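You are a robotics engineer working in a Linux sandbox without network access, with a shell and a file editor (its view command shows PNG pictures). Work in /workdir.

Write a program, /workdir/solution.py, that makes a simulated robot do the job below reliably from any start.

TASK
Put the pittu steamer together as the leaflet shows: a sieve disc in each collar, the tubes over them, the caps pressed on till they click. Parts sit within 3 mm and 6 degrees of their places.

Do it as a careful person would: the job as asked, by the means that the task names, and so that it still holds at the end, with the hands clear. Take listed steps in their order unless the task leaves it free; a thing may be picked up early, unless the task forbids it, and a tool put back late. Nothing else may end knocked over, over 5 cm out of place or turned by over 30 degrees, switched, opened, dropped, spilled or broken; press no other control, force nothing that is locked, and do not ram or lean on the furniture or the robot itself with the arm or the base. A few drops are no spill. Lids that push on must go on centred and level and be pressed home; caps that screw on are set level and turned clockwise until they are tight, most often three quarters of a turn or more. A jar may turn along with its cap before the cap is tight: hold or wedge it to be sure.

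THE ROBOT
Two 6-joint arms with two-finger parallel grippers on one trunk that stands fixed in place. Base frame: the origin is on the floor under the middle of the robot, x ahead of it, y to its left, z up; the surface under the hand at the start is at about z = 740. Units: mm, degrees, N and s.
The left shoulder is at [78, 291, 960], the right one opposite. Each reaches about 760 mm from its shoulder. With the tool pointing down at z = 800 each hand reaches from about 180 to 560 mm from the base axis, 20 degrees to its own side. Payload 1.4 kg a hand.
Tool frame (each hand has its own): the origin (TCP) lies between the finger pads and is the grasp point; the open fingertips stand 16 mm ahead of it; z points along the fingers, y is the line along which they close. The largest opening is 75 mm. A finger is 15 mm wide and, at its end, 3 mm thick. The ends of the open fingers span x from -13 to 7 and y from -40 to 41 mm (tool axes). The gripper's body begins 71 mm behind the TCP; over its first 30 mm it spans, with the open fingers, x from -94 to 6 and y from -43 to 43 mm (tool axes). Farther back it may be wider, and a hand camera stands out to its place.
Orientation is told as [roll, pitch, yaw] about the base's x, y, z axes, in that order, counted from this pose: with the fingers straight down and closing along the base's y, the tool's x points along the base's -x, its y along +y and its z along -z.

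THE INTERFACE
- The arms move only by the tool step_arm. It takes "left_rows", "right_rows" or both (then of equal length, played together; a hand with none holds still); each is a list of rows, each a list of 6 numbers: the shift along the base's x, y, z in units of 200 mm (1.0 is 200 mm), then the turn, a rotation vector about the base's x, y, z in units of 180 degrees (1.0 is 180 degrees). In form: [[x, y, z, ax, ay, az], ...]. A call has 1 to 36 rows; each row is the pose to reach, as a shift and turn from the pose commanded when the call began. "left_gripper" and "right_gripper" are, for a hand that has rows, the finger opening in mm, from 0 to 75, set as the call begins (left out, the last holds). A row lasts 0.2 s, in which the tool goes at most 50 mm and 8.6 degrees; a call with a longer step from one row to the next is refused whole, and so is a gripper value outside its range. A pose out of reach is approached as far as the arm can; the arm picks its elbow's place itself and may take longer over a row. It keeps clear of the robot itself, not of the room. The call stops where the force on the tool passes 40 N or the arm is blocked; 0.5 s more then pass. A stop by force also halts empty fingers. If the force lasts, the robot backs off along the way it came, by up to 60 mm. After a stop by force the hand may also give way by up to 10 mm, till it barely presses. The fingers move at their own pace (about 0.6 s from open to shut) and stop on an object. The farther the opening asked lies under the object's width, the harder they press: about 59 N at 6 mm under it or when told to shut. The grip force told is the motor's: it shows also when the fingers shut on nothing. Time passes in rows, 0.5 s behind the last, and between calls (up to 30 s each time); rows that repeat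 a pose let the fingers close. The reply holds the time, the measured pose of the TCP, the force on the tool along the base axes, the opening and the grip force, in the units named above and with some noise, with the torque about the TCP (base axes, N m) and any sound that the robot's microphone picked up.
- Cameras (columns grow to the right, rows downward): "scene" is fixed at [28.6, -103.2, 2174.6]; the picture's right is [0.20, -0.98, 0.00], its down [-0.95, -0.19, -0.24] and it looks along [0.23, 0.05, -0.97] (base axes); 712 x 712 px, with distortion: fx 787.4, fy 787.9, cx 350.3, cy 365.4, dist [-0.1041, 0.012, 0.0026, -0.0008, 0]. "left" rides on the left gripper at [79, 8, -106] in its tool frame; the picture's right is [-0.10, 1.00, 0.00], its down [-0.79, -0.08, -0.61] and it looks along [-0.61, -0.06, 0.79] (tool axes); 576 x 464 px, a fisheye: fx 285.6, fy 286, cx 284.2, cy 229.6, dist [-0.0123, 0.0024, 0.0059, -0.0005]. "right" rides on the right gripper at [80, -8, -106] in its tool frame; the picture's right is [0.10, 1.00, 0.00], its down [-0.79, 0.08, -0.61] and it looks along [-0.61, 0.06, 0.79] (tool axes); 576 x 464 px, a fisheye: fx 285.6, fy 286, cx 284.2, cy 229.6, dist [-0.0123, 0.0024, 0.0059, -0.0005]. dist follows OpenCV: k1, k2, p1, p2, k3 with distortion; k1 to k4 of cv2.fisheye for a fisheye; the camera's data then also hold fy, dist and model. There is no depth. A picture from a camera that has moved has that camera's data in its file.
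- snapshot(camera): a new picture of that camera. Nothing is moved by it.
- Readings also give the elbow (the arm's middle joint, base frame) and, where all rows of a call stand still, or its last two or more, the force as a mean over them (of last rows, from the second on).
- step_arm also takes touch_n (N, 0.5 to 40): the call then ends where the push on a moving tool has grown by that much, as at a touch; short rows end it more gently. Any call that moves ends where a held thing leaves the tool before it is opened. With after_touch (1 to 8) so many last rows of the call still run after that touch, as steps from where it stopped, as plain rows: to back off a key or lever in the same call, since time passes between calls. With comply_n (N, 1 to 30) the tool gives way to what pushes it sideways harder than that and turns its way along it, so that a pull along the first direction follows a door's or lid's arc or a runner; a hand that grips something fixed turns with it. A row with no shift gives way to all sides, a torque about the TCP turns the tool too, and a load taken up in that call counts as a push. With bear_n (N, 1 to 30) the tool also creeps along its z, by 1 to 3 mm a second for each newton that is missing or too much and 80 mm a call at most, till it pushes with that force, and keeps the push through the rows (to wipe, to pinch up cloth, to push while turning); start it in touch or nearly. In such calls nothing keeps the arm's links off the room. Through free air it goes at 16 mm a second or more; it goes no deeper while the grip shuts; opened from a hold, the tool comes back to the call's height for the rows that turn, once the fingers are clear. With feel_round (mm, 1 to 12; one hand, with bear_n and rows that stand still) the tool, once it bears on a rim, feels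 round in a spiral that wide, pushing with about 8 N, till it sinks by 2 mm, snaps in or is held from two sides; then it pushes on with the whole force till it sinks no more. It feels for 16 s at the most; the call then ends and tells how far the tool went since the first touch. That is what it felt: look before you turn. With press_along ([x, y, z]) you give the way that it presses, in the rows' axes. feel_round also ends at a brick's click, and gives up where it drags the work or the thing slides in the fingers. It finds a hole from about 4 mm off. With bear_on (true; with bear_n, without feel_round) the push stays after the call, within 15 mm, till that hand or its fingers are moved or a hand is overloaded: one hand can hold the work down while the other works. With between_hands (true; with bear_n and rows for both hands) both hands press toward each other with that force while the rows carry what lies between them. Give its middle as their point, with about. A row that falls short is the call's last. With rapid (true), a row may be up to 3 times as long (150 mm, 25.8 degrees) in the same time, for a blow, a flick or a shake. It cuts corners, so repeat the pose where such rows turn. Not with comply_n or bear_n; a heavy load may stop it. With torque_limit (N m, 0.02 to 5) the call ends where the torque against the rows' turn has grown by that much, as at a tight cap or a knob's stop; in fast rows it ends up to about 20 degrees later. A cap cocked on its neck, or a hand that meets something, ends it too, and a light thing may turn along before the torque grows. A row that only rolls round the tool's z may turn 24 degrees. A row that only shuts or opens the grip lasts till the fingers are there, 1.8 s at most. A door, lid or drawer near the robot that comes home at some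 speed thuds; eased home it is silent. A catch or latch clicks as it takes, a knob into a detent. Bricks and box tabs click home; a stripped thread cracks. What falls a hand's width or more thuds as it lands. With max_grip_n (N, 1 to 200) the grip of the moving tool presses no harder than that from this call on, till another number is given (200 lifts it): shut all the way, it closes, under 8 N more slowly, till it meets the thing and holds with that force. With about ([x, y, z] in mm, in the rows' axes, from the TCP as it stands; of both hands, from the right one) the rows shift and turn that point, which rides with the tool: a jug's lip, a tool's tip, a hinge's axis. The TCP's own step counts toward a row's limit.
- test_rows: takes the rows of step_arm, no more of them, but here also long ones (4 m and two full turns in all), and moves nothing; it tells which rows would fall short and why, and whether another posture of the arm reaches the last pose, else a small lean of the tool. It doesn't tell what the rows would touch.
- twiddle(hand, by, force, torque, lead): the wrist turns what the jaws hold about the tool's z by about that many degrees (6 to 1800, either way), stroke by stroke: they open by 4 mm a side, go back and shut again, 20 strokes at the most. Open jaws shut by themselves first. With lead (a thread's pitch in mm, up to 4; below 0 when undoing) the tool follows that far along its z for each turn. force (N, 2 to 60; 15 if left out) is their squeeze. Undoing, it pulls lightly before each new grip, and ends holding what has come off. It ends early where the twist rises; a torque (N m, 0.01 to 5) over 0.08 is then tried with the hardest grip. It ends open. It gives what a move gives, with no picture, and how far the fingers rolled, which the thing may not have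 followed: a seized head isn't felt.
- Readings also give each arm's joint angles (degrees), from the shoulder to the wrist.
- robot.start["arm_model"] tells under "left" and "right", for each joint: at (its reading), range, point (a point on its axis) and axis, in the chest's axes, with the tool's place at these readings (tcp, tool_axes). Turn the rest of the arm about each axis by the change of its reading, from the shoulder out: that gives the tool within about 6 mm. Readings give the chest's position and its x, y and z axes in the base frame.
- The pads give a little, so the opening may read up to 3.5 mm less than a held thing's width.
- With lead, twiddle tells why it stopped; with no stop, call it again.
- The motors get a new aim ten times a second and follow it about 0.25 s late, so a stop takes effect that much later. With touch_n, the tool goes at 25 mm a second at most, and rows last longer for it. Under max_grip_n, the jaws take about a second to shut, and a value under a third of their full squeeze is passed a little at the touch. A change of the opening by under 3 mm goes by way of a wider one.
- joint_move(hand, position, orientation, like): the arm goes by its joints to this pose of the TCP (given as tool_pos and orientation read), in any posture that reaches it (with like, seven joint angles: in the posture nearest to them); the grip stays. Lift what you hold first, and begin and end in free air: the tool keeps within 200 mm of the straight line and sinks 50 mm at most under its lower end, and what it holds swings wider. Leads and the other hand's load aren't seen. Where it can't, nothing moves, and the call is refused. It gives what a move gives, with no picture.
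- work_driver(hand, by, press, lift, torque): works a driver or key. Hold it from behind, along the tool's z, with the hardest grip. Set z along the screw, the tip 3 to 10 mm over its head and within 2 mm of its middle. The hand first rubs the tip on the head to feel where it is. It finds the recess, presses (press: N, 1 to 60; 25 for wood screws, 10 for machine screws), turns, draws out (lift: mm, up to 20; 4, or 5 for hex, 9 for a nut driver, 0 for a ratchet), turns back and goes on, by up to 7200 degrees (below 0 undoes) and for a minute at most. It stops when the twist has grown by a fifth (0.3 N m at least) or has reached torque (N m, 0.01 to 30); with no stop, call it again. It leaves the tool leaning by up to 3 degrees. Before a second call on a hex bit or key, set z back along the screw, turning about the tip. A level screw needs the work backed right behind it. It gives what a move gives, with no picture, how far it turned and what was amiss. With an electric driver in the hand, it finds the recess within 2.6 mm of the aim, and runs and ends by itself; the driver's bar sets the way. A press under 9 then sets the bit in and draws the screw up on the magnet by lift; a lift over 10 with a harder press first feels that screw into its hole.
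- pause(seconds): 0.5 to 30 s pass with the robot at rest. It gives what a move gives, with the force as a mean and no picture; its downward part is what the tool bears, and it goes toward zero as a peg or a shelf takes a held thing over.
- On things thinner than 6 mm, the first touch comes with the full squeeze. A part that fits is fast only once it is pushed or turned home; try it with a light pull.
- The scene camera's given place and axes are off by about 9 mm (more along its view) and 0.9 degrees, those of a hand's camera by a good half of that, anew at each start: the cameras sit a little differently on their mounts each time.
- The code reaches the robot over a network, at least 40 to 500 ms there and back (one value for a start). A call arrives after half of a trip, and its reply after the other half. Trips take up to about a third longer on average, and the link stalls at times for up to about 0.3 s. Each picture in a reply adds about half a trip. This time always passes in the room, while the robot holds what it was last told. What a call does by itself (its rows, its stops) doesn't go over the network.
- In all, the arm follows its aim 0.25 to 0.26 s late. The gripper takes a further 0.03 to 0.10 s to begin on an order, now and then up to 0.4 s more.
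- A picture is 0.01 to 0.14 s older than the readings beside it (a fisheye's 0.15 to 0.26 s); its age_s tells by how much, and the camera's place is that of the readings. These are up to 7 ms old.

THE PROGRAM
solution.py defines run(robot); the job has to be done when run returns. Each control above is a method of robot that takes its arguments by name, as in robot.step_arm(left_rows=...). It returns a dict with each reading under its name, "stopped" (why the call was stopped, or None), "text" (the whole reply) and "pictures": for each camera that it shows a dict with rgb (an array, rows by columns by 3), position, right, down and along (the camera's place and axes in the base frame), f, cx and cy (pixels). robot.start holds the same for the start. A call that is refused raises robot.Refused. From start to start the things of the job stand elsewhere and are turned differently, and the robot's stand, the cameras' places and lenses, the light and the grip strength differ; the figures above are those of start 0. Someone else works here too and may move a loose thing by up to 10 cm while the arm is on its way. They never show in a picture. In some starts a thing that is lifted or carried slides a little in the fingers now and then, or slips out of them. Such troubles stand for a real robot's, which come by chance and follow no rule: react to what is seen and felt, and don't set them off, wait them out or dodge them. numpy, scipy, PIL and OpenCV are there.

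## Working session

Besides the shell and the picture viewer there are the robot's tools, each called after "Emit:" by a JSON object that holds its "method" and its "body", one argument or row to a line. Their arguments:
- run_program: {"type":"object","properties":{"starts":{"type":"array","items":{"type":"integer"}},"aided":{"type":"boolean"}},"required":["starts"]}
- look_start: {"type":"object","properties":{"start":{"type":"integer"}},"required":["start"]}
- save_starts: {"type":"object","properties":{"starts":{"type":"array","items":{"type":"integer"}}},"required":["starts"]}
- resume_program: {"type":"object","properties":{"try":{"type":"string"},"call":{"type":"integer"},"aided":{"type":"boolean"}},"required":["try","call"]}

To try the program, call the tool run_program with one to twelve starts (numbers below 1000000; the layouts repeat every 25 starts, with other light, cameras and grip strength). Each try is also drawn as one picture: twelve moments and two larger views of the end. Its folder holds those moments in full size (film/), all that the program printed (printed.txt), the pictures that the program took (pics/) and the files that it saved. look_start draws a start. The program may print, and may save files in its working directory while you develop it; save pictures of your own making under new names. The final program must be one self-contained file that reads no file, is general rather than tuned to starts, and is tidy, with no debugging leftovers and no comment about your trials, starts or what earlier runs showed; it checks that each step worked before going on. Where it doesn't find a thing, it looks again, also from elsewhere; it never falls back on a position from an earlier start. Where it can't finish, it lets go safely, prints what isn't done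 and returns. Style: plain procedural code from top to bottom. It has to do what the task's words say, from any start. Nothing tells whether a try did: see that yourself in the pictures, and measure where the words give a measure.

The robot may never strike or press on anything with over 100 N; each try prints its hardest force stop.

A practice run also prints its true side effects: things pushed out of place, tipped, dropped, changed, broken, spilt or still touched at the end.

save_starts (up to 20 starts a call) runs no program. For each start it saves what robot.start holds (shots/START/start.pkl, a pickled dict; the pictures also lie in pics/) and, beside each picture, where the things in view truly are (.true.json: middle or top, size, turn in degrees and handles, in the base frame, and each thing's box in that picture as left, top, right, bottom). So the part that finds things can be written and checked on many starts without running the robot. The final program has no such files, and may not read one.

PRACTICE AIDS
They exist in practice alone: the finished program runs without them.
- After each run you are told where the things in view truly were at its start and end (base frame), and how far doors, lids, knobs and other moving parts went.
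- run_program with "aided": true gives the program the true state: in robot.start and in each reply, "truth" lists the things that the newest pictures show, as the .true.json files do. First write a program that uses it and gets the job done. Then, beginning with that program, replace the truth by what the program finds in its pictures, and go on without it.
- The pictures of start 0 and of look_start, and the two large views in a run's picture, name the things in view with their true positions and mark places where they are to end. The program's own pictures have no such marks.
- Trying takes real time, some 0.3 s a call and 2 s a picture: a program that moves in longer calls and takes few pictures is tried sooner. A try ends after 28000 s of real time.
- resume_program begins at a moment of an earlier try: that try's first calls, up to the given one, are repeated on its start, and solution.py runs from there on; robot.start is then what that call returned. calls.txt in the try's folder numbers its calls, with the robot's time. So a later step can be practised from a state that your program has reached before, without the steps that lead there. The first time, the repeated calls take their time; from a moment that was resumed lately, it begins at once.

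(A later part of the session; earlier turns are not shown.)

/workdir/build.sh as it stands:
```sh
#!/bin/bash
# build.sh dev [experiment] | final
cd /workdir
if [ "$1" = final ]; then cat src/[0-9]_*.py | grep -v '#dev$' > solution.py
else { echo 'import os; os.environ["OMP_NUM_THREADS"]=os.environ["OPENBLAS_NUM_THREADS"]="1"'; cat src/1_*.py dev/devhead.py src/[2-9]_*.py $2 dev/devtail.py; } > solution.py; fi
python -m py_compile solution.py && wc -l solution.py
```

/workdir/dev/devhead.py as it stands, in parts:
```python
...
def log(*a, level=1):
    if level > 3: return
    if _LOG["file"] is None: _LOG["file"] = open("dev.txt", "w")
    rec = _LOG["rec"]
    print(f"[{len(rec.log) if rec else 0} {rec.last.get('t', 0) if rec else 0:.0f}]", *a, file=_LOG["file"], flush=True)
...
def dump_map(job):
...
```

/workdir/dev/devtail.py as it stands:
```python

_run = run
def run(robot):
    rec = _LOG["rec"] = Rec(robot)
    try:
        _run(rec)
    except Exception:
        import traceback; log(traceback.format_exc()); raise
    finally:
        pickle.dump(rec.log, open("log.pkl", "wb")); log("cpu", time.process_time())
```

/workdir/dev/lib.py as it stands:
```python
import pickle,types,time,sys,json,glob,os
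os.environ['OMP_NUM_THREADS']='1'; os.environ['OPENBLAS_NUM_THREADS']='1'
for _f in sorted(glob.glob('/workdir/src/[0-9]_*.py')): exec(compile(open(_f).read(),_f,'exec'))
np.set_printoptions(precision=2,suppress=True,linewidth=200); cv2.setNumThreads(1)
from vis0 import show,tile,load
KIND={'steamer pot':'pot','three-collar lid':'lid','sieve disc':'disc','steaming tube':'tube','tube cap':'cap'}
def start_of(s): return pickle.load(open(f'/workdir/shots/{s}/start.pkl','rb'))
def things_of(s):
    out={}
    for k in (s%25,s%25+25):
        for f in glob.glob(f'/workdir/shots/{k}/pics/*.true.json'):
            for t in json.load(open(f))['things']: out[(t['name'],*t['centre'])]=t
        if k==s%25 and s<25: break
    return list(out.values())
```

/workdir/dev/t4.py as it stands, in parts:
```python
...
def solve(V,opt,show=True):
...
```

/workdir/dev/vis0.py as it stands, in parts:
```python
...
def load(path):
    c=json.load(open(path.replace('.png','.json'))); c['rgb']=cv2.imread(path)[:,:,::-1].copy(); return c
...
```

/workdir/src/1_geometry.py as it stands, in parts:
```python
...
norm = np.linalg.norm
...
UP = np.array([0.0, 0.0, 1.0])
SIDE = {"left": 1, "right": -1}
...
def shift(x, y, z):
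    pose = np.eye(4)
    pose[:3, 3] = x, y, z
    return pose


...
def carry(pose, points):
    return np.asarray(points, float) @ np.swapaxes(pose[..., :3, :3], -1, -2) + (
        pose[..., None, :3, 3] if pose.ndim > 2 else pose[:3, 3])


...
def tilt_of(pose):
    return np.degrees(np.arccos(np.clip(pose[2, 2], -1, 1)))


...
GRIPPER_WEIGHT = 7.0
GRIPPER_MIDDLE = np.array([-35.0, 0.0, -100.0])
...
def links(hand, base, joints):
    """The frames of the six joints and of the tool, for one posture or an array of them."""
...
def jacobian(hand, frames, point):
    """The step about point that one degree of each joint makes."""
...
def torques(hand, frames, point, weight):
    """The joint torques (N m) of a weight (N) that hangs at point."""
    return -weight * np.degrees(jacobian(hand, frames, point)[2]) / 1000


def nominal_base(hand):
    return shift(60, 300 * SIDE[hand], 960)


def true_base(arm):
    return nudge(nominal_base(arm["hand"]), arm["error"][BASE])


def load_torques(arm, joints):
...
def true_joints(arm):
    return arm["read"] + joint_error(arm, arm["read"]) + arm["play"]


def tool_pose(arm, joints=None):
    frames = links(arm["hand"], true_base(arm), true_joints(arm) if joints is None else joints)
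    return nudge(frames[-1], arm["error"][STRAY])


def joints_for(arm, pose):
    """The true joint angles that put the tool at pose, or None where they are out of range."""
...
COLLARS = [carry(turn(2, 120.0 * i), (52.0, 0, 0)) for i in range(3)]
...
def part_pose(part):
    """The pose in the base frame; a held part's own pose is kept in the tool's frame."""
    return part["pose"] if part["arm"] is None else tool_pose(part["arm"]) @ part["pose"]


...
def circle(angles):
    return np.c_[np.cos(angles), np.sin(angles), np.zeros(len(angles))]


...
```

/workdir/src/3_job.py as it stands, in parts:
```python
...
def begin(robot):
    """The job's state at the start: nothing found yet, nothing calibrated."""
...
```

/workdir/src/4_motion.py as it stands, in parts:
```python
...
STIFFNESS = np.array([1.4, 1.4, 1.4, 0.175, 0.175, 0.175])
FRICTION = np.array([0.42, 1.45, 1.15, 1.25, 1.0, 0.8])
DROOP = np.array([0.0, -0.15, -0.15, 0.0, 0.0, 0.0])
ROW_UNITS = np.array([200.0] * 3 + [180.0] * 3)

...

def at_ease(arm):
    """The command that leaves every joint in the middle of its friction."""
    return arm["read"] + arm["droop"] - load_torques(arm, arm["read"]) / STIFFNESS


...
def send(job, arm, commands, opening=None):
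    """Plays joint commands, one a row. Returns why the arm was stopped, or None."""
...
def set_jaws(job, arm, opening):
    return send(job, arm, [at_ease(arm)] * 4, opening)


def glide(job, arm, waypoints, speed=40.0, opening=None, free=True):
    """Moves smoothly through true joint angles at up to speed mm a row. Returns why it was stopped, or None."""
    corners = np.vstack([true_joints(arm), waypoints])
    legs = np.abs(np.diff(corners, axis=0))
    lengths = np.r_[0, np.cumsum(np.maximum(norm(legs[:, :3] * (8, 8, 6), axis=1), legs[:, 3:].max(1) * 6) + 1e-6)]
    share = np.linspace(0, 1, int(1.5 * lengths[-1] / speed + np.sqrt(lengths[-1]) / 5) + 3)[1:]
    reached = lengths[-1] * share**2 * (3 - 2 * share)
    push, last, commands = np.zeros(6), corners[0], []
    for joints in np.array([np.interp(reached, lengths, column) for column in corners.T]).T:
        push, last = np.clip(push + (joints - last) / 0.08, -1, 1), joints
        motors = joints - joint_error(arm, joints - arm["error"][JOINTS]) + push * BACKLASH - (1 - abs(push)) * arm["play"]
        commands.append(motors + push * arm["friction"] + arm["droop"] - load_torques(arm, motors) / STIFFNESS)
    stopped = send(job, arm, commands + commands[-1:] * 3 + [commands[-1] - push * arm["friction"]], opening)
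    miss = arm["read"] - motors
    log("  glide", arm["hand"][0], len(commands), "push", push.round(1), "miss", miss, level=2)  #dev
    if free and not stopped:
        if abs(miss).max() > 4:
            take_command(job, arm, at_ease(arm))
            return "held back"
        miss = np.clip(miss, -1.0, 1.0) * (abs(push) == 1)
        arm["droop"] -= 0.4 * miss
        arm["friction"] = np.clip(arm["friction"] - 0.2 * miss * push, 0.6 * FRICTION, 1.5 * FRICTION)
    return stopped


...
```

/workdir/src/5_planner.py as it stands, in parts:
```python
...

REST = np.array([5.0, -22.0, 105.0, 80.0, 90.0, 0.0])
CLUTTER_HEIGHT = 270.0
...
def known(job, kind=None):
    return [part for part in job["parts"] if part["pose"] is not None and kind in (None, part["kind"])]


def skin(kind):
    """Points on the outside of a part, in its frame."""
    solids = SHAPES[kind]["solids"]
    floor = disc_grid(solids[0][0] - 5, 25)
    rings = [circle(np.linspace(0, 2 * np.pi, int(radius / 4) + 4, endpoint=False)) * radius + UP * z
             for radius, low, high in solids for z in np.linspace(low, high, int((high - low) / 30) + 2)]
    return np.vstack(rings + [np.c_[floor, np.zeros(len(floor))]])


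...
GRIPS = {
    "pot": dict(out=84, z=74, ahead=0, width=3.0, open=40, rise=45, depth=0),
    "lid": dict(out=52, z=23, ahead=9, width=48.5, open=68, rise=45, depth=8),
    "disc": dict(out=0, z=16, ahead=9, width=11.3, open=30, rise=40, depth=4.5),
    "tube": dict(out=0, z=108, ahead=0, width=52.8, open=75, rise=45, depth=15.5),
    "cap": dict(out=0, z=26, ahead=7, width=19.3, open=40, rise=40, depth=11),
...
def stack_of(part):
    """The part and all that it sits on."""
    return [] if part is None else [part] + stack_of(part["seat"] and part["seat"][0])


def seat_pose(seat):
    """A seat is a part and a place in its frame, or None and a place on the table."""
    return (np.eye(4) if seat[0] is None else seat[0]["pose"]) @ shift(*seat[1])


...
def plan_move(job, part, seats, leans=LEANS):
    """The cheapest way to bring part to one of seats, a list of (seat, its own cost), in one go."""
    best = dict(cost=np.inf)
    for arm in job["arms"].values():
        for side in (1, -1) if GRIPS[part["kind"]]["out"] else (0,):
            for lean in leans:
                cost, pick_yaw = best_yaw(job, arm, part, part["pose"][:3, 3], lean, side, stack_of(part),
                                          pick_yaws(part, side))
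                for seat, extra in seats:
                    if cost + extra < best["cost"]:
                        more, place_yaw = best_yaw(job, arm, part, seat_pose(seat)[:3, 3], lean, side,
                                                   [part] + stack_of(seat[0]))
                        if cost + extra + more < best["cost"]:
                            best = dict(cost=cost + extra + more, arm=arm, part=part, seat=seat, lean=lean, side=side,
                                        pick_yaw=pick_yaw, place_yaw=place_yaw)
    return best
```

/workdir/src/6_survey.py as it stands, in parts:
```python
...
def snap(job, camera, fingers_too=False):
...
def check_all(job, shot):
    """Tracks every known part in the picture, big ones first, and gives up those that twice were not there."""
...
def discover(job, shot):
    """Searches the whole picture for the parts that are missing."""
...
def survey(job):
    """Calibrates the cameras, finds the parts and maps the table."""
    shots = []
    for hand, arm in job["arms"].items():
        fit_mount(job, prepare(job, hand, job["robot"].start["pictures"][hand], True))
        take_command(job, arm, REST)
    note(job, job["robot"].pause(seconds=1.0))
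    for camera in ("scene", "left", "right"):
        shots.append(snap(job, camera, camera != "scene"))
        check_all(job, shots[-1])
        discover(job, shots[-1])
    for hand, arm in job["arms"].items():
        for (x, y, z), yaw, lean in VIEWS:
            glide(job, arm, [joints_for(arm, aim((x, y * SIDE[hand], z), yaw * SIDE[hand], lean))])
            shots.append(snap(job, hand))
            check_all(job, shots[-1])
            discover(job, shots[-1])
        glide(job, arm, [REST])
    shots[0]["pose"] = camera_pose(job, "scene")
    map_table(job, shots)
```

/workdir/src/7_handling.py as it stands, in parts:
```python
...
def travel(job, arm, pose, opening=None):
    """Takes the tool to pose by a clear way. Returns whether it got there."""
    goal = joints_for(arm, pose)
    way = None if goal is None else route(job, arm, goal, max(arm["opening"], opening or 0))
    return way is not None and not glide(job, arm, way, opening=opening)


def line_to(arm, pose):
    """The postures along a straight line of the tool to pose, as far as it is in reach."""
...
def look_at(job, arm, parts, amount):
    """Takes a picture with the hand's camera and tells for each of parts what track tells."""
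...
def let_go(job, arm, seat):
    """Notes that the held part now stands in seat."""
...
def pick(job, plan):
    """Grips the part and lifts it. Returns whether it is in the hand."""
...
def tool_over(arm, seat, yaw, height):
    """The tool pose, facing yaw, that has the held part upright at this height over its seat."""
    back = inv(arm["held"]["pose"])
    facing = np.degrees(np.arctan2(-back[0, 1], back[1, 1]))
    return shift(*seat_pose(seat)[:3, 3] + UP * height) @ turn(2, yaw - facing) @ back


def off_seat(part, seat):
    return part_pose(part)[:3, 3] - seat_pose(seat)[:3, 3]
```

View /workdir/start0/pics/000_scene.png

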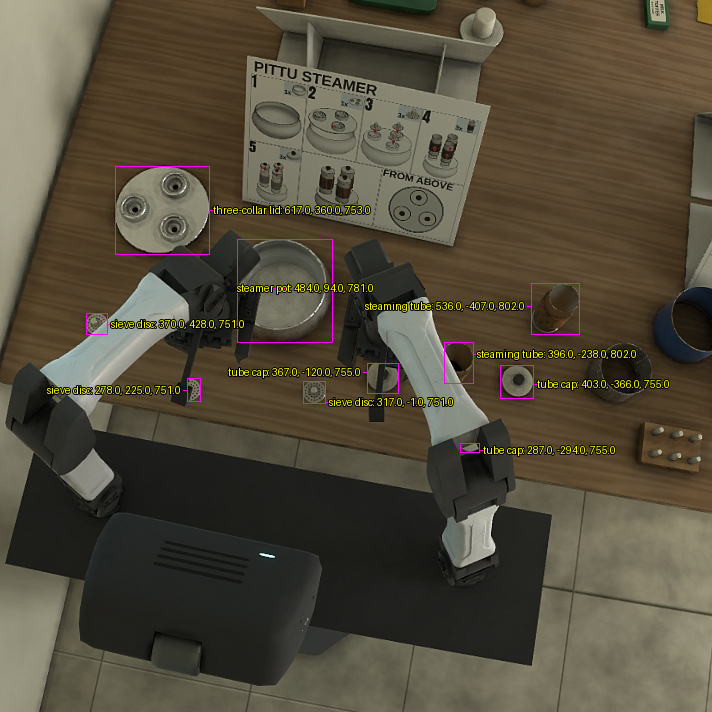

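```bash
cd /workdir && cat dev/t14.py dev/t11.py dev/x3.py; cat runs/010_start13/printed.txt | tail -20 | cut -c1-600; python - <<'E'
import pickle
L=pickle.load(open('/workdir/runs/010_start13/log.pkl','rb'))
for n,k,r in L[66:69]:
    print(n, {a:b for a,b in r.items() if a not in('truth','pictures')})
E
```

```text
from t11 import *
def grav(h,q):
    fr=links(h,nominal_base(h),q); t=np.zeros(6)
    for k,p,w,n in ((1,(0,0,140),12,2),(2,(130,0,50),10,3),(3,(0,0,-50),5,4),(6,GRIPPER_MIDDLE,7,6)):
        t[:n]+=torques(h,fr,carry(fr[k],p),w)[:n]
    return t
rows=[]
for run in sys.argv[1:]:
    for i,h,c0,C,q0,q,r in calls(run):
        if len(C)<8 or r[h+'_grip_force']>5 or r['stopped']: continue
        if abs(C[-1]-q).max()>2.5: continue
        s=np.sign(np.round(C[-2]-C[-1],1)); ok=(abs(q-q0)>2)&(np.sign(q-q0)==s)
        rows.append((run+h,s*ok,C[-2]-q,grav(h,q),q-q0))
for j in range(6):
    R=[r for r in rows if r[1][j]]; s=np.array([r[1][j] for r in R]); y=np.array([r[2][j] for r in R]); g=np.array([r[3][j] for r in R])
    A=np.c_[np.ones(len(s)),g,s,s*abs(g)]; x=np.linalg.lstsq(A,y,rcond=None)[0]; e=y-A@x
    print('J',j+1,len(s),'droop0,droop/Nm,fr0,fr/Nm',x.round(3),'rms',e.std().round(2),'g range',g.min().round(2),g.max().round(2),'plain rms',(y-A[:,[0,2]]@np.linalg.lstsq(A[:,[0,2]],y,rcond=None)[0]).std().round(2))
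    print('   ',' '.join(f"{k[4:].replace('start','')[:-3]}:{np.mean((e*s)[[r[0]==k for r in R]]):.2f}/{np.mean(e[[r[0]==k for r in R]]):.2f}" for k in sorted({r[0] for r in R})))
from lib import *
def note_reads(r,hand):
    q=solve_joints(hand,nominal_base(hand),read_pose(r,hand)); l=np.delete(r[hand+'_joint angles'],2)
    return l if q is None or abs(q-l).max()>.5 else q
def calls(run):
    L=pickle.load(open(f'/workdir/runs/{run}/log.pkl','rb')); cmd={}; last={}
    for i,(n,k,r) in enumerate(L):
        if n=='joint_move': h=k['hand']; cmd[h]=np.delete(k['like'],2); last[h]=note_reads(r,h)
        if n=='step_arm':
            h='left' if 'left_rows' in k else 'right'; o=motor_pose(h,cmd[h])
            C=np.array([solve_joints(h,nominal_base(h),nudge(o,np.array(row)*ROW_UNITS)) for row in k[h+'_rows']])
            q=note_reads(r,h); yield i+1,h,cmd[h],C,last[h],q,r
            cmd[h]=C[-1]; last[h]=q
if __name__=='__main__':
    for i,h,c0,C,q0,q,r in calls(sys.argv[1]):
        if int(sys.argv[2])<=i<=int(sys.argv[3]): print(i,len(C),'moved',(q-q0).round(2),'peak lead',(C[-2]-q).round(2),'end lead',(C[-1]-q).round(2))


def run(robot):
    job = begin(robot); arm = job["arms"]["left"]
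    for a in job["arms"].values(): take_command(job, a, REST)
    def go(tag, c, n=3):
        q = arm["read"].copy(); send(job, arm, c if isinstance(c, list) else [c] * n); log(tag, "moved", arm["read"] - q, "lead", arm["command"] - arm["read"])
    for P in ([30, 47, 47, 55, 88, 2.],):
        P = np.array(P); glide(job, arm, [P - (0, 4, 0, 0, 0, 0)]); glide(job, arm, [P]); base = arm["read"].copy()
        for k in range(3): go("noop", base)
        for k in range(4):
            go("in", base + (0, 1.2, .5, .8, 0, 0)); go("out", base)
        for j, step, n in ((1, .2, 16), (3, .15, 16)):
            e = np.eye(6)[j]; base = arm["read"].copy()
            for k in range(4, n): go(f"stair{j}", base + e * step * k, 2)
            base = arm["read"].copy()
            for k in range(4, n): go(f"stair{j}", base - e * step * k, 2)
            go("ease", arm["read"].copy())
        for k in range(3):
            for rows in (1, 4, 12):
                for s in (1, -1):
                    c0 = arm["command"].copy(); c1 = c0 + s * np.array([0, 4.5, 0, 0, 0, 0])
                    go(f"ramp{rows}", list(np.linspace(c0, c1, rows + 1)[1:]) + [c1] * 3)
step_arm {'stopped': None, 'text': "t: 174.4\nleft_tool_pos: [454.5, 4.2, 863.0]\nleft_orientation: [-2.2, -20.3, -36.0]\nleft_ft_force: [6.6, -4.4, 3.3]\nleft_wrist_torque: [0.13, 0.12, 0.04]\nleft_gripper_width: 10.6\nleft_grip_force: 55.8\nleft_joint angles: [36.1, 43.9, 0.0, 70.4, 45.3, 87.8, 0.1]\nleft_elbow: [224.0, 179.8, 1151.5]\nright_tool_pos: [246.0, -289.1, 1052.9]\nright_orientation: [-1.2, -18.2, 5.6]\nright_ft_force: [0.5, -0.5, -1.4]\nright_wrist_torque: [0.02, -0.01, -0.02]\nright_gripper_width: 74.8\nright_grip_force: 0.0\nright_joint angles: [4.4, -22.8, 0.0, 105.3, 79.3, 90.9, -1.1]\nright_elbow: [-22.0, -304.0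, 1204.8]\nleft joints allow a turn about the tool's z of: [120.0, -120.0]\nchest position: [0.1, 0.1, 960.0]\nchest axes: [[1.0, 0.0, 0.0], [0.0, 1.0, 0.0], [0.0, 0.0, 1.0]]", 't': 174.4, 'left_tool_pos': [454.5, 4.2, 863.0], 'left_orientation': [-2.2, -20.3, -36.0], 'left_ft_force': [6.6, -4.4, 3.3], 'left_wrist_torque': [0.13, 0.12, 0.04], 'left_gripper_width': 10.6, 'left_grip_force': 55.8, 'left_joint angles': [36.1, 43.9, 0.0, 70.4, 45.3, 87.8, 0.1], 'left_elbow': [224.0, 179.8, 1151.5], 'right_tool_pos': [246.0, -289.1, 1052.9], 'right_orientation': [-1.2, -18.2, 5.6], 'right_ft_force': [0.5, -0.5, -1.4], 'right_wrist_torque': [0.02, -0.01, -0.02], 'right_gripper_width': 74.8, 'right_grip_force': 0.0, 'right_joint angles': [4.4, -22.8, 0.0, 105.3, 79.3, 90.9, -1.1], 'right_elbow': [-22.0, -304.0, 1204.8], "left joints allow a turn about the tool's z of": [120.0, -120.0], 'chest position': [0.1, 0.1, 960.0], 'chest axes': [[1.0, 0.0, 0.0], [0.0, 1.0, 0.0], [0.0, 0.0, 1.0]]}
step_arm {'stopped': None, 'text': "t: 177.3\nleft_tool_pos: [454.3, 4.6, 862.1]\nleft_orientation: [-2.2, -20.2, -36.0]\nleft_ft_force: [0.6, -0.7, 3.5]\nleft_wrist_torque: [0.12, 0.0, 0.03]\nleft_gripper_width: 10.6\nleft_grip_force: 55.7\nleft_joint angles: [36.1, 44.0, 0.0, 70.5, 45.3, 87.8, 0.1]\nleft_elbow: [224.0, 179.8, 1151.5]\nright_tool_pos: [246.0, -289.1, 1052.9]\nright_orientation: [-1.2, -18.2, 5.6]\nright_ft_force: [-1.8, 0.3, -0.4]\nright_wrist_torque: [-0.02, -0.01, -0.01]\nright_gripper_width: 74.8\nright_grip_force: 0.0\nright_joint angles: [4.4, -22.8, 0.0, 105.3, 79.3, 90.9, -1.1]\nright_elbow: [-22.0, -304.0, 1204.8]\nleft joints allow a turn about the tool's z of: [120.0, -120.0]\nchest position: [0.1, 0.1, 960.0]\nchest axes: [[1.0, 0.0, 0.0001], [0.0, 1.0, 0.0], [-0.0001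, 0.0, 1.0]]", 't': 177.3, 'left_tool_pos': [454.3, 4.6, 862.1], 'left_orientation': [-2.2, -20.2, -36.0], 'left_ft_force': [0.6, -0.7, 3.5], 'left_wrist_torque': [0.12, 0.0, 0.03], 'left_gripper_width': 10.6, 'left_grip_force': 55.7, 'left_joint angles': [36.1, 44.0, 0.0, 70.5, 45.3, 87.8, 0.1], 'left_elbow': [224.0, 179.8, 1151.5], 'right_tool_pos': [246.0, -289.1, 1052.9], 'right_orientation': [-1.2, -18.2, 5.6], 'right_ft_force': [-1.8, 0.3, -0.4], 'right_wrist_torque': [-0.02, -0.01, -0.01], 'right_gripper_width': 74.8, 'right_grip_force': 0.0, 'right_joint angles': [4.4, -22.8, 0.0, 105.3, 79.3, 90.9, -1.1], 'right_elbow': [-22.0, -304.0, 1204.8], "left joints allow a turn about the tool's z of": [120.0, -120.0], 'chest position': [0.1, 0.1, 960.0], 'chest axes': [[1.0, 0.0, 0.0001], [0.0, 1.0, 0.0], [-0.0001, 0.0, 1.0]]}
step_arm {'stopped': None, 'text': "t: 178.9\nleft_tool_pos: [454.6, 3.8, 863.1]\nleft_orientation: [-2.2, -20.3, -36.0]\nleft_ft_force: [1.8, -1.1, 0.7]\nleft_mean force: [-0.31, -0.04, 0.11]\nleft_wrist_torque: [0.0, 0.05, 0.02]\nleft_gripper_width: 10.6\nleft_grip_force: 55.7\nleft_joint angles: [36.1, 43.9, 0.0, 70.5, 45.3, 87.8, 0.1]\nleft_elbow: [224.0, 179.8, 1151.5]\nright_tool_pos: [246.0, -289.1, 1052.9]\nright_orientation: [-1.2, -18.2, 5.6]\nright_ft_force: [-1.4, 0.6, -0.5]\nright_mean force: [-0.83, 0.33, -0.25]\nright_wrist_torque: [-0.02, 0.0, -0.01]\nright_gripper_width: 74.8\nright_grip_force: 0.1\nright_joint angles: [4.4, -22.8, 0.0, 105.3, 79.3, 90.9, -1.1]\nright_elbow: [-22.0, -304.0, 1204.8]\nleft joints allow a turn about the tool's z of: [120.0, -120.0]\nchest position: [0.1, 0.1, 960.0]\nchest axes: [[1.0, 0.0, 0.0], [0.0, 1.0, 0.0], [0.0, 0.0, 1.0]]", 't': 178.9, 'left_tool_pos': [454.6, 3.8, 863.1], 'left_orientation':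 [-2.2, -20.3, -36.0], 'left_ft_force': [1.8, -1.1, 0.7], 'left_mean force': [-0.31, -0.04, 0.11], 'left_wrist_torque': [0.0, 0.05, 0.02], 'left_gripper_width': 10.6, 'left_grip_force': 55.7, 'left_joint angles': [36.1, 43.9, 0.0, 70.5, 45.3, 87.8, 0.1], 'left_elbow': [224.0, 179.8, 1151.5], 'right_tool_pos': [246.0, -289.1, 1052.9], 'right_orientation': [-1.2, -18.2, 5.6], 'right_ft_force': [-1.4, 0.6, -0.5], 'right_mean force': [-0.83, 0.33, -0.25], 'right_wrist_torque': [-0.02, 0.0, -0.01], 'right_gripper_width': 74.8, 'right_grip_force': 0.1, 'right_joint angles': [4.4, -22.8, 0.0, 105.3, 79.3, 90.9, -1.1], 'right_elbow': [-22.0, -304.0, 1204.8], "left joints allow a turn about the tool's z of": [120.0, -120.0], 'chest position': [0.1, 0.1, 960.0], 'chest axes': [[1.0, 0.0, 0.0], [0.0, 1.0, 0.0], [0.0, 0.0, 1.0]]}
```

```bash
cd /workdir && python - <<'E'
import re
p='src/4_motion.py'; s=open(p).read()
s=s.replace('''FRICTION = np.array([0.42, 1.45, 1.15, 1.25, 1.0, 0.8])
DROOP = np.array([0.0, -0.15, -0.15, 0.0, 0.0, 0.0])
''','''FRICTION = np.array([0.48, 0.68, 0.62, 1.0, 1.0, 0.85])
FRICTION_PER_LOAD = 0.15
DROOP = np.array([0.0, -0.1, 0.0, 0.0, 0.0, 0.0])
LINK_WEIGHTS = ((1, (0, 0, 140), 12.0), (2, (130, 0, 50), 10.0), (3, (0, 0, -50), 5.0),
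                (6, GRIPPER_MIDDLE, GRIPPER_WEIGHT))
''')
s=s.replace('''def at_ease(arm):''','''def friction_at(arm, joints):
    frames = links(arm["hand"], nominal_base(arm["hand"]), joints)
    borne = sum(torques(arm["hand"], frames, carry(frames[link], middle), weight) * (np.arange(6) <= link)
                for link, middle, weight in LINK_WEIGHTS)
    return arm["friction"] + FRICTION_PER_LOAD * abs(borne + load_torques(arm, joints)) / STIFFNESS


def at_ease(arm):''')
s=s.replace('''        commands.append(motors + push * arm["friction"] + arm["droop"] - load_torques(arm, motors) / STIFFNESS)
    stopped = send(job, arm, commands + commands[-1:] * 3 + [commands[-1] - push * arm["friction"]], opening)''','''        lead = push * friction_at(arm, motors)
        commands.append(motors + lead + arm["droop"] - load_torques(arm, motors) / STIFFNESS)
    stopped = send(job, arm, commands + commands[-1:] * 3 + [commands[-1] - lead], opening)''')
s=s.replace('''        miss = np.clip(miss, -1.0, 1.0) * (abs(push) == 1)
        arm["droop"] -= 0.4 * miss
        arm["friction"] = np.clip(arm["friction"] - 0.2 * miss * push, 0.6 * FRICTION, 1.5 * FRICTION)''','''        miss = np.clip(miss, -0.6, 0.6) * (abs(push) == 1)
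        arm["droop"] -= 0.15 * miss
        arm["friction"] = np.clip(arm["friction"] - 0.15 * miss * push, 0.5 * FRICTION, 1.7 * FRICTION)''')
open(p,'w').write(s)
E
cat > dev/x4.py <<'E'


SEAT_Z = dict(lid=74.0, disc=21.0, tube=9.5, cap=114.0)
SEARCH = np.vstack([np.zeros((2, 2))] + [r * circle(np.radians(np.arange(n) * 360 / n * k))[:, :2] for r, n, k in ((1.1, 5, 2), (2.2, 7, 3))])

def landing(arm, joints, goal):
    """Lowers the held part to the height of goal by the shoulder alone: the posture, and what is left to goal."""
    for _ in range(3):
        frames = links(arm["hand"], true_base(arm), joints)
        foot = (tool_pose(arm, joints) @ arm["held"]["pose"])[:3, 3]
        moves = jacobian(arm["hand"], frames, foot)[:3]
        joints = joints + np.eye(6)[1] * (goal[2] - foot[2]) / moves[2, 1]
    return joints, goal - foot, moves

def line_up(job, arm, seat, yaw, goal, within, tries=12):
    """Hovers the held part so that the shoulder alone lowers it upright onto goal."""
    part = arm["held"]
    entry = joints_for(arm, shift(*(goal - seat_pose(seat)[:3, 3])) @ tool_over(arm, seat, yaw, 0))
    per = landing(arm, entry, goal)[2][2, 1]
    for attempt in range(tries):
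        now = true_joints(arm)
        landed, off, moves = landing(arm, now, goal)
        gap, tilt = part_pose(part)[2, 3] - goal[2], tilt_of(tool_pose(arm, landed) @ part["pose"])
        trim = np.linalg.solve(moves[:, [1, 3, 4]], off)
        trimmed = landed + np.array([0, trim[0], 0, trim[1], trim[2], 0])
        after = tilt_of(tool_pose(arm, trimmed) @ part["pose"])
        log("  line", attempt, off[:2], "gap", round(gap, 1), "tilt", round(tilt, 2), round(after, 2), level=2)
        if 2 < gap < 14 and norm(off[:2]) < within and tilt < 1.2:
            return True
        if 3 < gap < 14 and after < (1.0 if attempt < 6 else 1.2):
            needed = abs(trim[1:]) * norm(moves[:2, 3:5], axis=0) > 0.6 * within
            glide(job, arm, [now + np.r_[0, 0, 0, trim[1:] * needed, 0]])
        else:
            hover = entry + np.eye(6)[1] * 8 / per
            glide(job, arm, [np.where(abs(hover - now) > (0.08, 0.3, 0.15, 0.1, 0.1, 0.3), hover, now)])
    return False

def push(job, arm, point, force, rows=6):
    frames = links(arm["hand"], nominal_base(arm["hand"]), arm["read"])
    lead = torques(arm["hand"], frames, carry(frames[-1], point), force) / STIFFNESS
    base, q = at_ease(arm), arm["read"].copy()
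    r = send(job, arm, list(np.linspace(arm["command"], base + lead, 4)[1:]) + [base + lead] * 2)
    log("  push", force, "lead", lead, "force", arm["force"], "moved", arm["read"] - q, r, [l for l in arm["reply"]["text"].split("\n") if not l.startswith(("left", "right", "chest", "t:"))], [k for k in arm["reply"] if not k.startswith(("left", "right", "chest"))])

def place(job, plan):
    arm, part, seat, yaw = plan["arm"], plan["part"], plan["seat"], plan["place_yaw"]
    grip = GRIPS[part["kind"]]; parents = stack_of(seat[0])
    watch = [p for p in parents if p["kind"] != "pot" or part["kind"] == "lid"][::-1]
    if not travel(job, arm, tool_over(arm, seat, yaw, grip["rise"])): return False
    look_at(job, arm, [part] + watch, 1.0)
    glide(job, arm, line_to(arm, tool_over(arm, seat, yaw, grip["depth"] + 12)), 12)
    for offset in SEARCH:
        look_at(job, arm, [part] + watch, 0.5)
        goal = seat_pose(seat)[:3, 3] + (*offset, grip["depth"])
        ok = line_up(job, arm, seat, yaw, goal, 0.55)
        log("  lined", ok, offset, off_seat(part, seat))
        glide(job, arm, [landing(arm, true_joints(arm), goal - UP * 9)[0]], 4, free=False)
        log("  tapped", off_seat(part, seat), arm["force"])
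        look_at(job, arm, [part] + watch, 0.5)
        log("  tapped", off_seat(part, seat), arm["force"])
        if off_seat(part, seat)[2] < grip["depth"] - 2.2: break
        glide(job, arm, [landing(arm, true_joints(arm), goal + UP * 8)[0]], 6, free=False)
    else: return False
    glide(job, arm, line_to(arm, shift(0, 0, -off_seat(part, seat)[2] - 3) @ tool_pose(arm)), 5, free=False)
    log("  down", off_seat(part, seat), arm["force"])
    for force in (5,) if part["kind"] in ("lid", "disc") else (5, 10) if part["kind"] == "tube" else (5, 10, 15, 20, 25):
        push(job, arm, part["pose"][:3, 3] + 0, force)
        log("  pushed", off_seat(part, seat), arm["force"])
    push(job, arm, part["pose"][:3, 3] + 0, 2)
    look_at(job, arm, [part] + watch, 0.5)
    log("  eased", off_seat(part, seat), arm["force"])
    let_go(job, arm, seat)
    set_jaws(job, arm, grip["open"])
    glide(job, arm, line_to(arm, shift(0, 0, grip["rise"]) @ tool_pose(arm)), 15)
    look_at(job, arm, [p for p in watch if p["kind"] != "pot"] + [part], 2.0)
    log("  left", off_seat(part, seat))
    return True

def run(robot):
    job = begin(robot); survey(job); dump_map(job)
    for kind, parent in (("lid", "pot"), ("disc", "lid"), ("tube", "lid"), ("cap", "tube")):
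        for n in range(1 if kind == "lid" else 3):
            seats = [(p, np.array([0, 0, SEAT_Z[kind]]) + c) for p in known(job, parent) if parent == "pot" or p["seat"] for c in (COLLARS if parent == "lid" else [np.zeros(3)])]
            seats = [s for s in seats if not any(p["seat"] and norm(seat_pose(p["seat"])[:3, 3] - seat_pose(s)[:3, 3]) < 5 for p in known(job, kind))]
            far = lambda s: -0.3 * norm(seat_pose(s)[:2, 3] - (60, -300)) * (kind in ("tube", "cap"))
            plans = [plan_move(job, p, [(s, far(s)) for s in seats]) for p in known(job, kind) if not p["seat"]]
            plan = min(plans, key=lambda p: p["cost"])
            log("PLAN", kind, {k: (round(v, 1) if k not in ("arm", "part", "seat") else v["hand"] if k == "arm" else None) for k, v in plan.items()})
            if plan["cost"] == np.inf: return
            for arm in job["arms"].values():
                if arm is not plan["arm"] and abs(true_joints(arm) - REST).max() > 5: travel(job, arm, tool_pose(arm, REST))
            if not pick(job, plan): log("pick failed"); return
            if not place(job, plan): log("place failed"); return
    travel(job, plan["arm"], tool_pose(plan["arm"], REST))
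E
python - <<'E'
p='/workdir/src/5_planner.py'; s=open(p).read()
s=s.replace('''[part] + stack_of(seat[0]))''','''[part] + stack_of(seat[0]) + seated(job, "disc"))''')
s=s.replace('''def skin(kind):''','''def seated(job, kind=None):
    return [part for part in known(job, kind) if part["seat"] is not None]


def skin(kind):''')
s=s.replace('''"tube": dict(out=0, z=108, ahead=0, width=52.8, open=75, rise=45, depth=15.5),''','''"tube": dict(out=0, z=108, ahead=0, width=52.8, open=75, rise=50, depth=15.5),''')
s=s.replace('''depth=4.5)''','''depth=4)''')
s=s.replace("REST = np.array([5.0, -22.0","REST = np.array([-12.0, -22.0")
open(p,'w').write(s)
p='/workdir/src/6_survey.py'; s=open(p).read()
s=s.replace('''    for camera in ("scene", "left", "right"):
        shots.append(snap(job, camera, camera != "scene"))
        check_all(job, shots[-1])
        discover(job, shots[-1])
''','''    for hand in SIDE:
        snap(job, hand, True)
    shots.append(snap(job, "scene"))
    discover(job, shots[-1])
''')
open(p,'w').write(s)
E
./build.sh dev dev/x4.py
```

```text
1413 solution.py
```

Emit:
{"method": "run_program", "body": {
  "starts": [13,17,5],
  "aided": true
}}

```text
start 13: the program ran to its end; ended at 396 s after 169 calls; force stops 0; side effects: none; picture: runs/012_start13/film.png
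truly, at the start (base frame, mm): steamer pot middle [422.0, -32.0, 781.0], turned 76.0 degrees; three-collar lid middle [565.0, 280.0, 753.0], turned -14.0 degrees; sieve disc middle [629.0, -1.0, 751.0], turned -12.0 degrees; steaming tube middle [505.0, -237.0, 802.0], turned 174.0 degrees; sieve disc middle [406.0, 342.0, 751.0], turned 52.0 degrees; steaming tube middle [617.0, -390.0, 802.0], turned 72.0 degrees; sieve disc middle [376.0, 163.0, 751.0], turned 45.0 degrees; steaming tube middle [402.0, -310.0, 802.0], turned -105.0 degrees; tube cap middle [594.0, -86.0, 755.0], turned 45.0 degrees; tube cap middle [608.0, -288.0, 755.0], turned -158.0 degrees; tube cap middle [443.0, -404.0, 755.0], turned -26.0 degrees; stove wick middle [360.0, -674.0, 774.0], turned -90.0 degrees; stove wick middle [400.0, -674.0, 774.0], turned -90.0 degrees; wide pierced sleeve middle [495.0, -595.0, 778.0], turned -90.0 degrees; stove wick middle [360.0, -710.0, 774.0], turned -90.0 degrees; stove wick middle [400.0, -710.0, 774.0], turned -90.0 degrees
truly, at the end (base frame, mm): steamer pot middle [422.0, -32.0, 781.0], turned 76.0 degrees; three-collar lid middle [423.0, -32.0, 827.0], turned -42.0 degrees; sieve disc middle [439.0, -83.0, 846.0], turned -31.0 degrees; steaming tube middle [505.0, -237.0, 802.0], turned 174.0 degrees; sieve disc middle [372.0, -21.0, 846.0], turned -1.0 degrees; steaming tube middle [617.0, -390.0, 802.0], turned 72.0 degrees; sieve disc middle [457.0, 7.0, 846.0], turned 32.0 degrees; steaming tube middle [402.0, -310.0, 802.0], turned -105.0 degrees; tube cap middle [594.0, -86.0, 755.0], turned 45.0 degrees; tube cap middle [608.0, -288.0, 755.0], turned -158.0 degrees; tube cap middle [443.0, -404.0, 755.0], turned -26.0 degrees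; leaflet middle [796.0, -88.0, 873.0], turned -91.0 degrees

start 17: the program ran to its end; ended at 779 s after 317 calls; force stops 0; side effects: none; picture: runs/012_start17/film.png
truly, at the start (base frame, mm): steamer pot middle [489.0, -82.0, 781.0], turned -96.0 degrees; three-collar lid middle [577.0, 195.0, 753.0], turned -89.0 degrees; sieve disc middle [442.0, 216.0, 751.0], turned 108.0 degrees; steaming tube middle [515.0, -396.0, 802.0], turned -168.0 degrees; sieve disc middle [334.0, 237.0, 751.0], turned -63.0 degrees; steaming tube middle [649.0, -395.0, 802.0], turned -74.0 degrees; sieve disc middle [429.0, 312.0, 751.0], turned -17.0 degrees; steaming tube middle [321.0, -250.0, 802.0], turned 154.0 degrees; tube cap middle [420.0, -305.0, 755.0], turned 85.0 degrees; tube cap middle [527.0, -309.0, 755.0], turned 178.0 degrees; tube cap middle [406.0, -418.0, 755.0], turned -70.0 degrees; stove wick middle [360.0, -724.0, 774.0], turned -90.0 degrees; stove wick middle [400.0, -724.0, 774.0], turned -90.0 degrees; wide pierced sleeve middle [495.0, -645.0, 778.0], turned -90.0 degrees; stove wick middle [360.0, -760.0, 774.0], turned -90.0 degrees; stove wick middle [400.0, -760.0, 774.0], turned -90.0 degrees
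truly, at the end (base frame, mm): steamer pot middle [490.0, -82.0, 781.0], turned -96.0 degrees; three-collar lid middle [490.0, -82.0, 827.0], turned -122.0 degrees; steaming tube middle [444.0, -106.0, 887.0], turned -89.0 degrees; steaming tube middle [534.0, -109.0, 887.0], turned -23.0 degrees; sieve disc middle [445.0, -106.0, 846.0], turned -66.0 degrees; steaming tube middle [492.0, -30.0, 887.0], turned -179.0 degrees; tube cap middle [534.0, -109.0, 953.0], turned 107.0 degrees; tube cap middle [492.0, -30.0, 953.0], turned -149.0 degrees; tube cap middle [444.0, -106.0, 953.0], turned -24.0 degrees

start 5: the program ran to its end; ended at 310 s after 146 calls; force stops 0; side effects: none; picture: runs/012_start5/film.png
truly, at the start (base frame, mm): steamer pot middle [495.0, -75.0, 781.0], turned 101.0 degrees; three-collar lid middle [472.0, 253.0, 753.0], turned -165.0 degrees; sieve disc middle [310.0, -67.0, 751.0], turned 88.0 degrees; steaming tube middle [615.0, -376.0, 802.0], turned -164.0 degrees; sieve disc middle [308.0, 184.0, 751.0], turned -33.0 degrees; steaming tube middle [486.0, -347.0, 802.0], turned 74.0 degrees; sieve disc middle [424.0, 85.0, 751.0], turned -118.0 degrees; steaming tube middle [547.0, -244.0, 802.0], turned -92.0 degrees; tube cap middle [308.0, 62.0, 755.0], turned -44.0 degrees; tube cap middle [340.0, -267.0, 755.0], turned 3.0 degrees; tube cap middle [404.0, -483.0, 755.0], turned -83.0 degrees
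truly, at the end (base frame, mm): steamer pot middle [495.0, -76.0, 781.0], turned 101.0 degrees; three-collar lid middle [496.0, -76.0, 827.0], turned 118.0 degrees; sieve disc middle [497.0, -24.0, 846.0], turned 107.0 degrees; steaming tube middle [615.0, -376.0, 802.0], turned -164.0 degrees; sieve disc middle [450.0, -101.0, 846.0], turned -14.0 degrees; steaming tube middle [486.0, -347.0, 802.0], turned 74.0 degrees; sieve disc middle [540.0, -104.0, 846.0], turned -87.0 degrees; steaming tube middle [547.0, -244.0, 802.0], turned -92.0 degrees; tube cap middle [308.0, 62.0, 755.0], turned -44.0 degrees; tube cap middle [340.0, -267.0, 755.0], turned 3.0 degrees; tube cap middle [404.0, -483.0, 755.0], turned -83.0 degrees; leaflet middle [736.0, -18.0, 873.0], turned -89.0 degrees; wide pierced sleeve middle [445.0, -595.0, 778.0], turned -90.0 degrees; stove wick middle [310.0, -674.0, 774.0], turned -90.0 degrees
```

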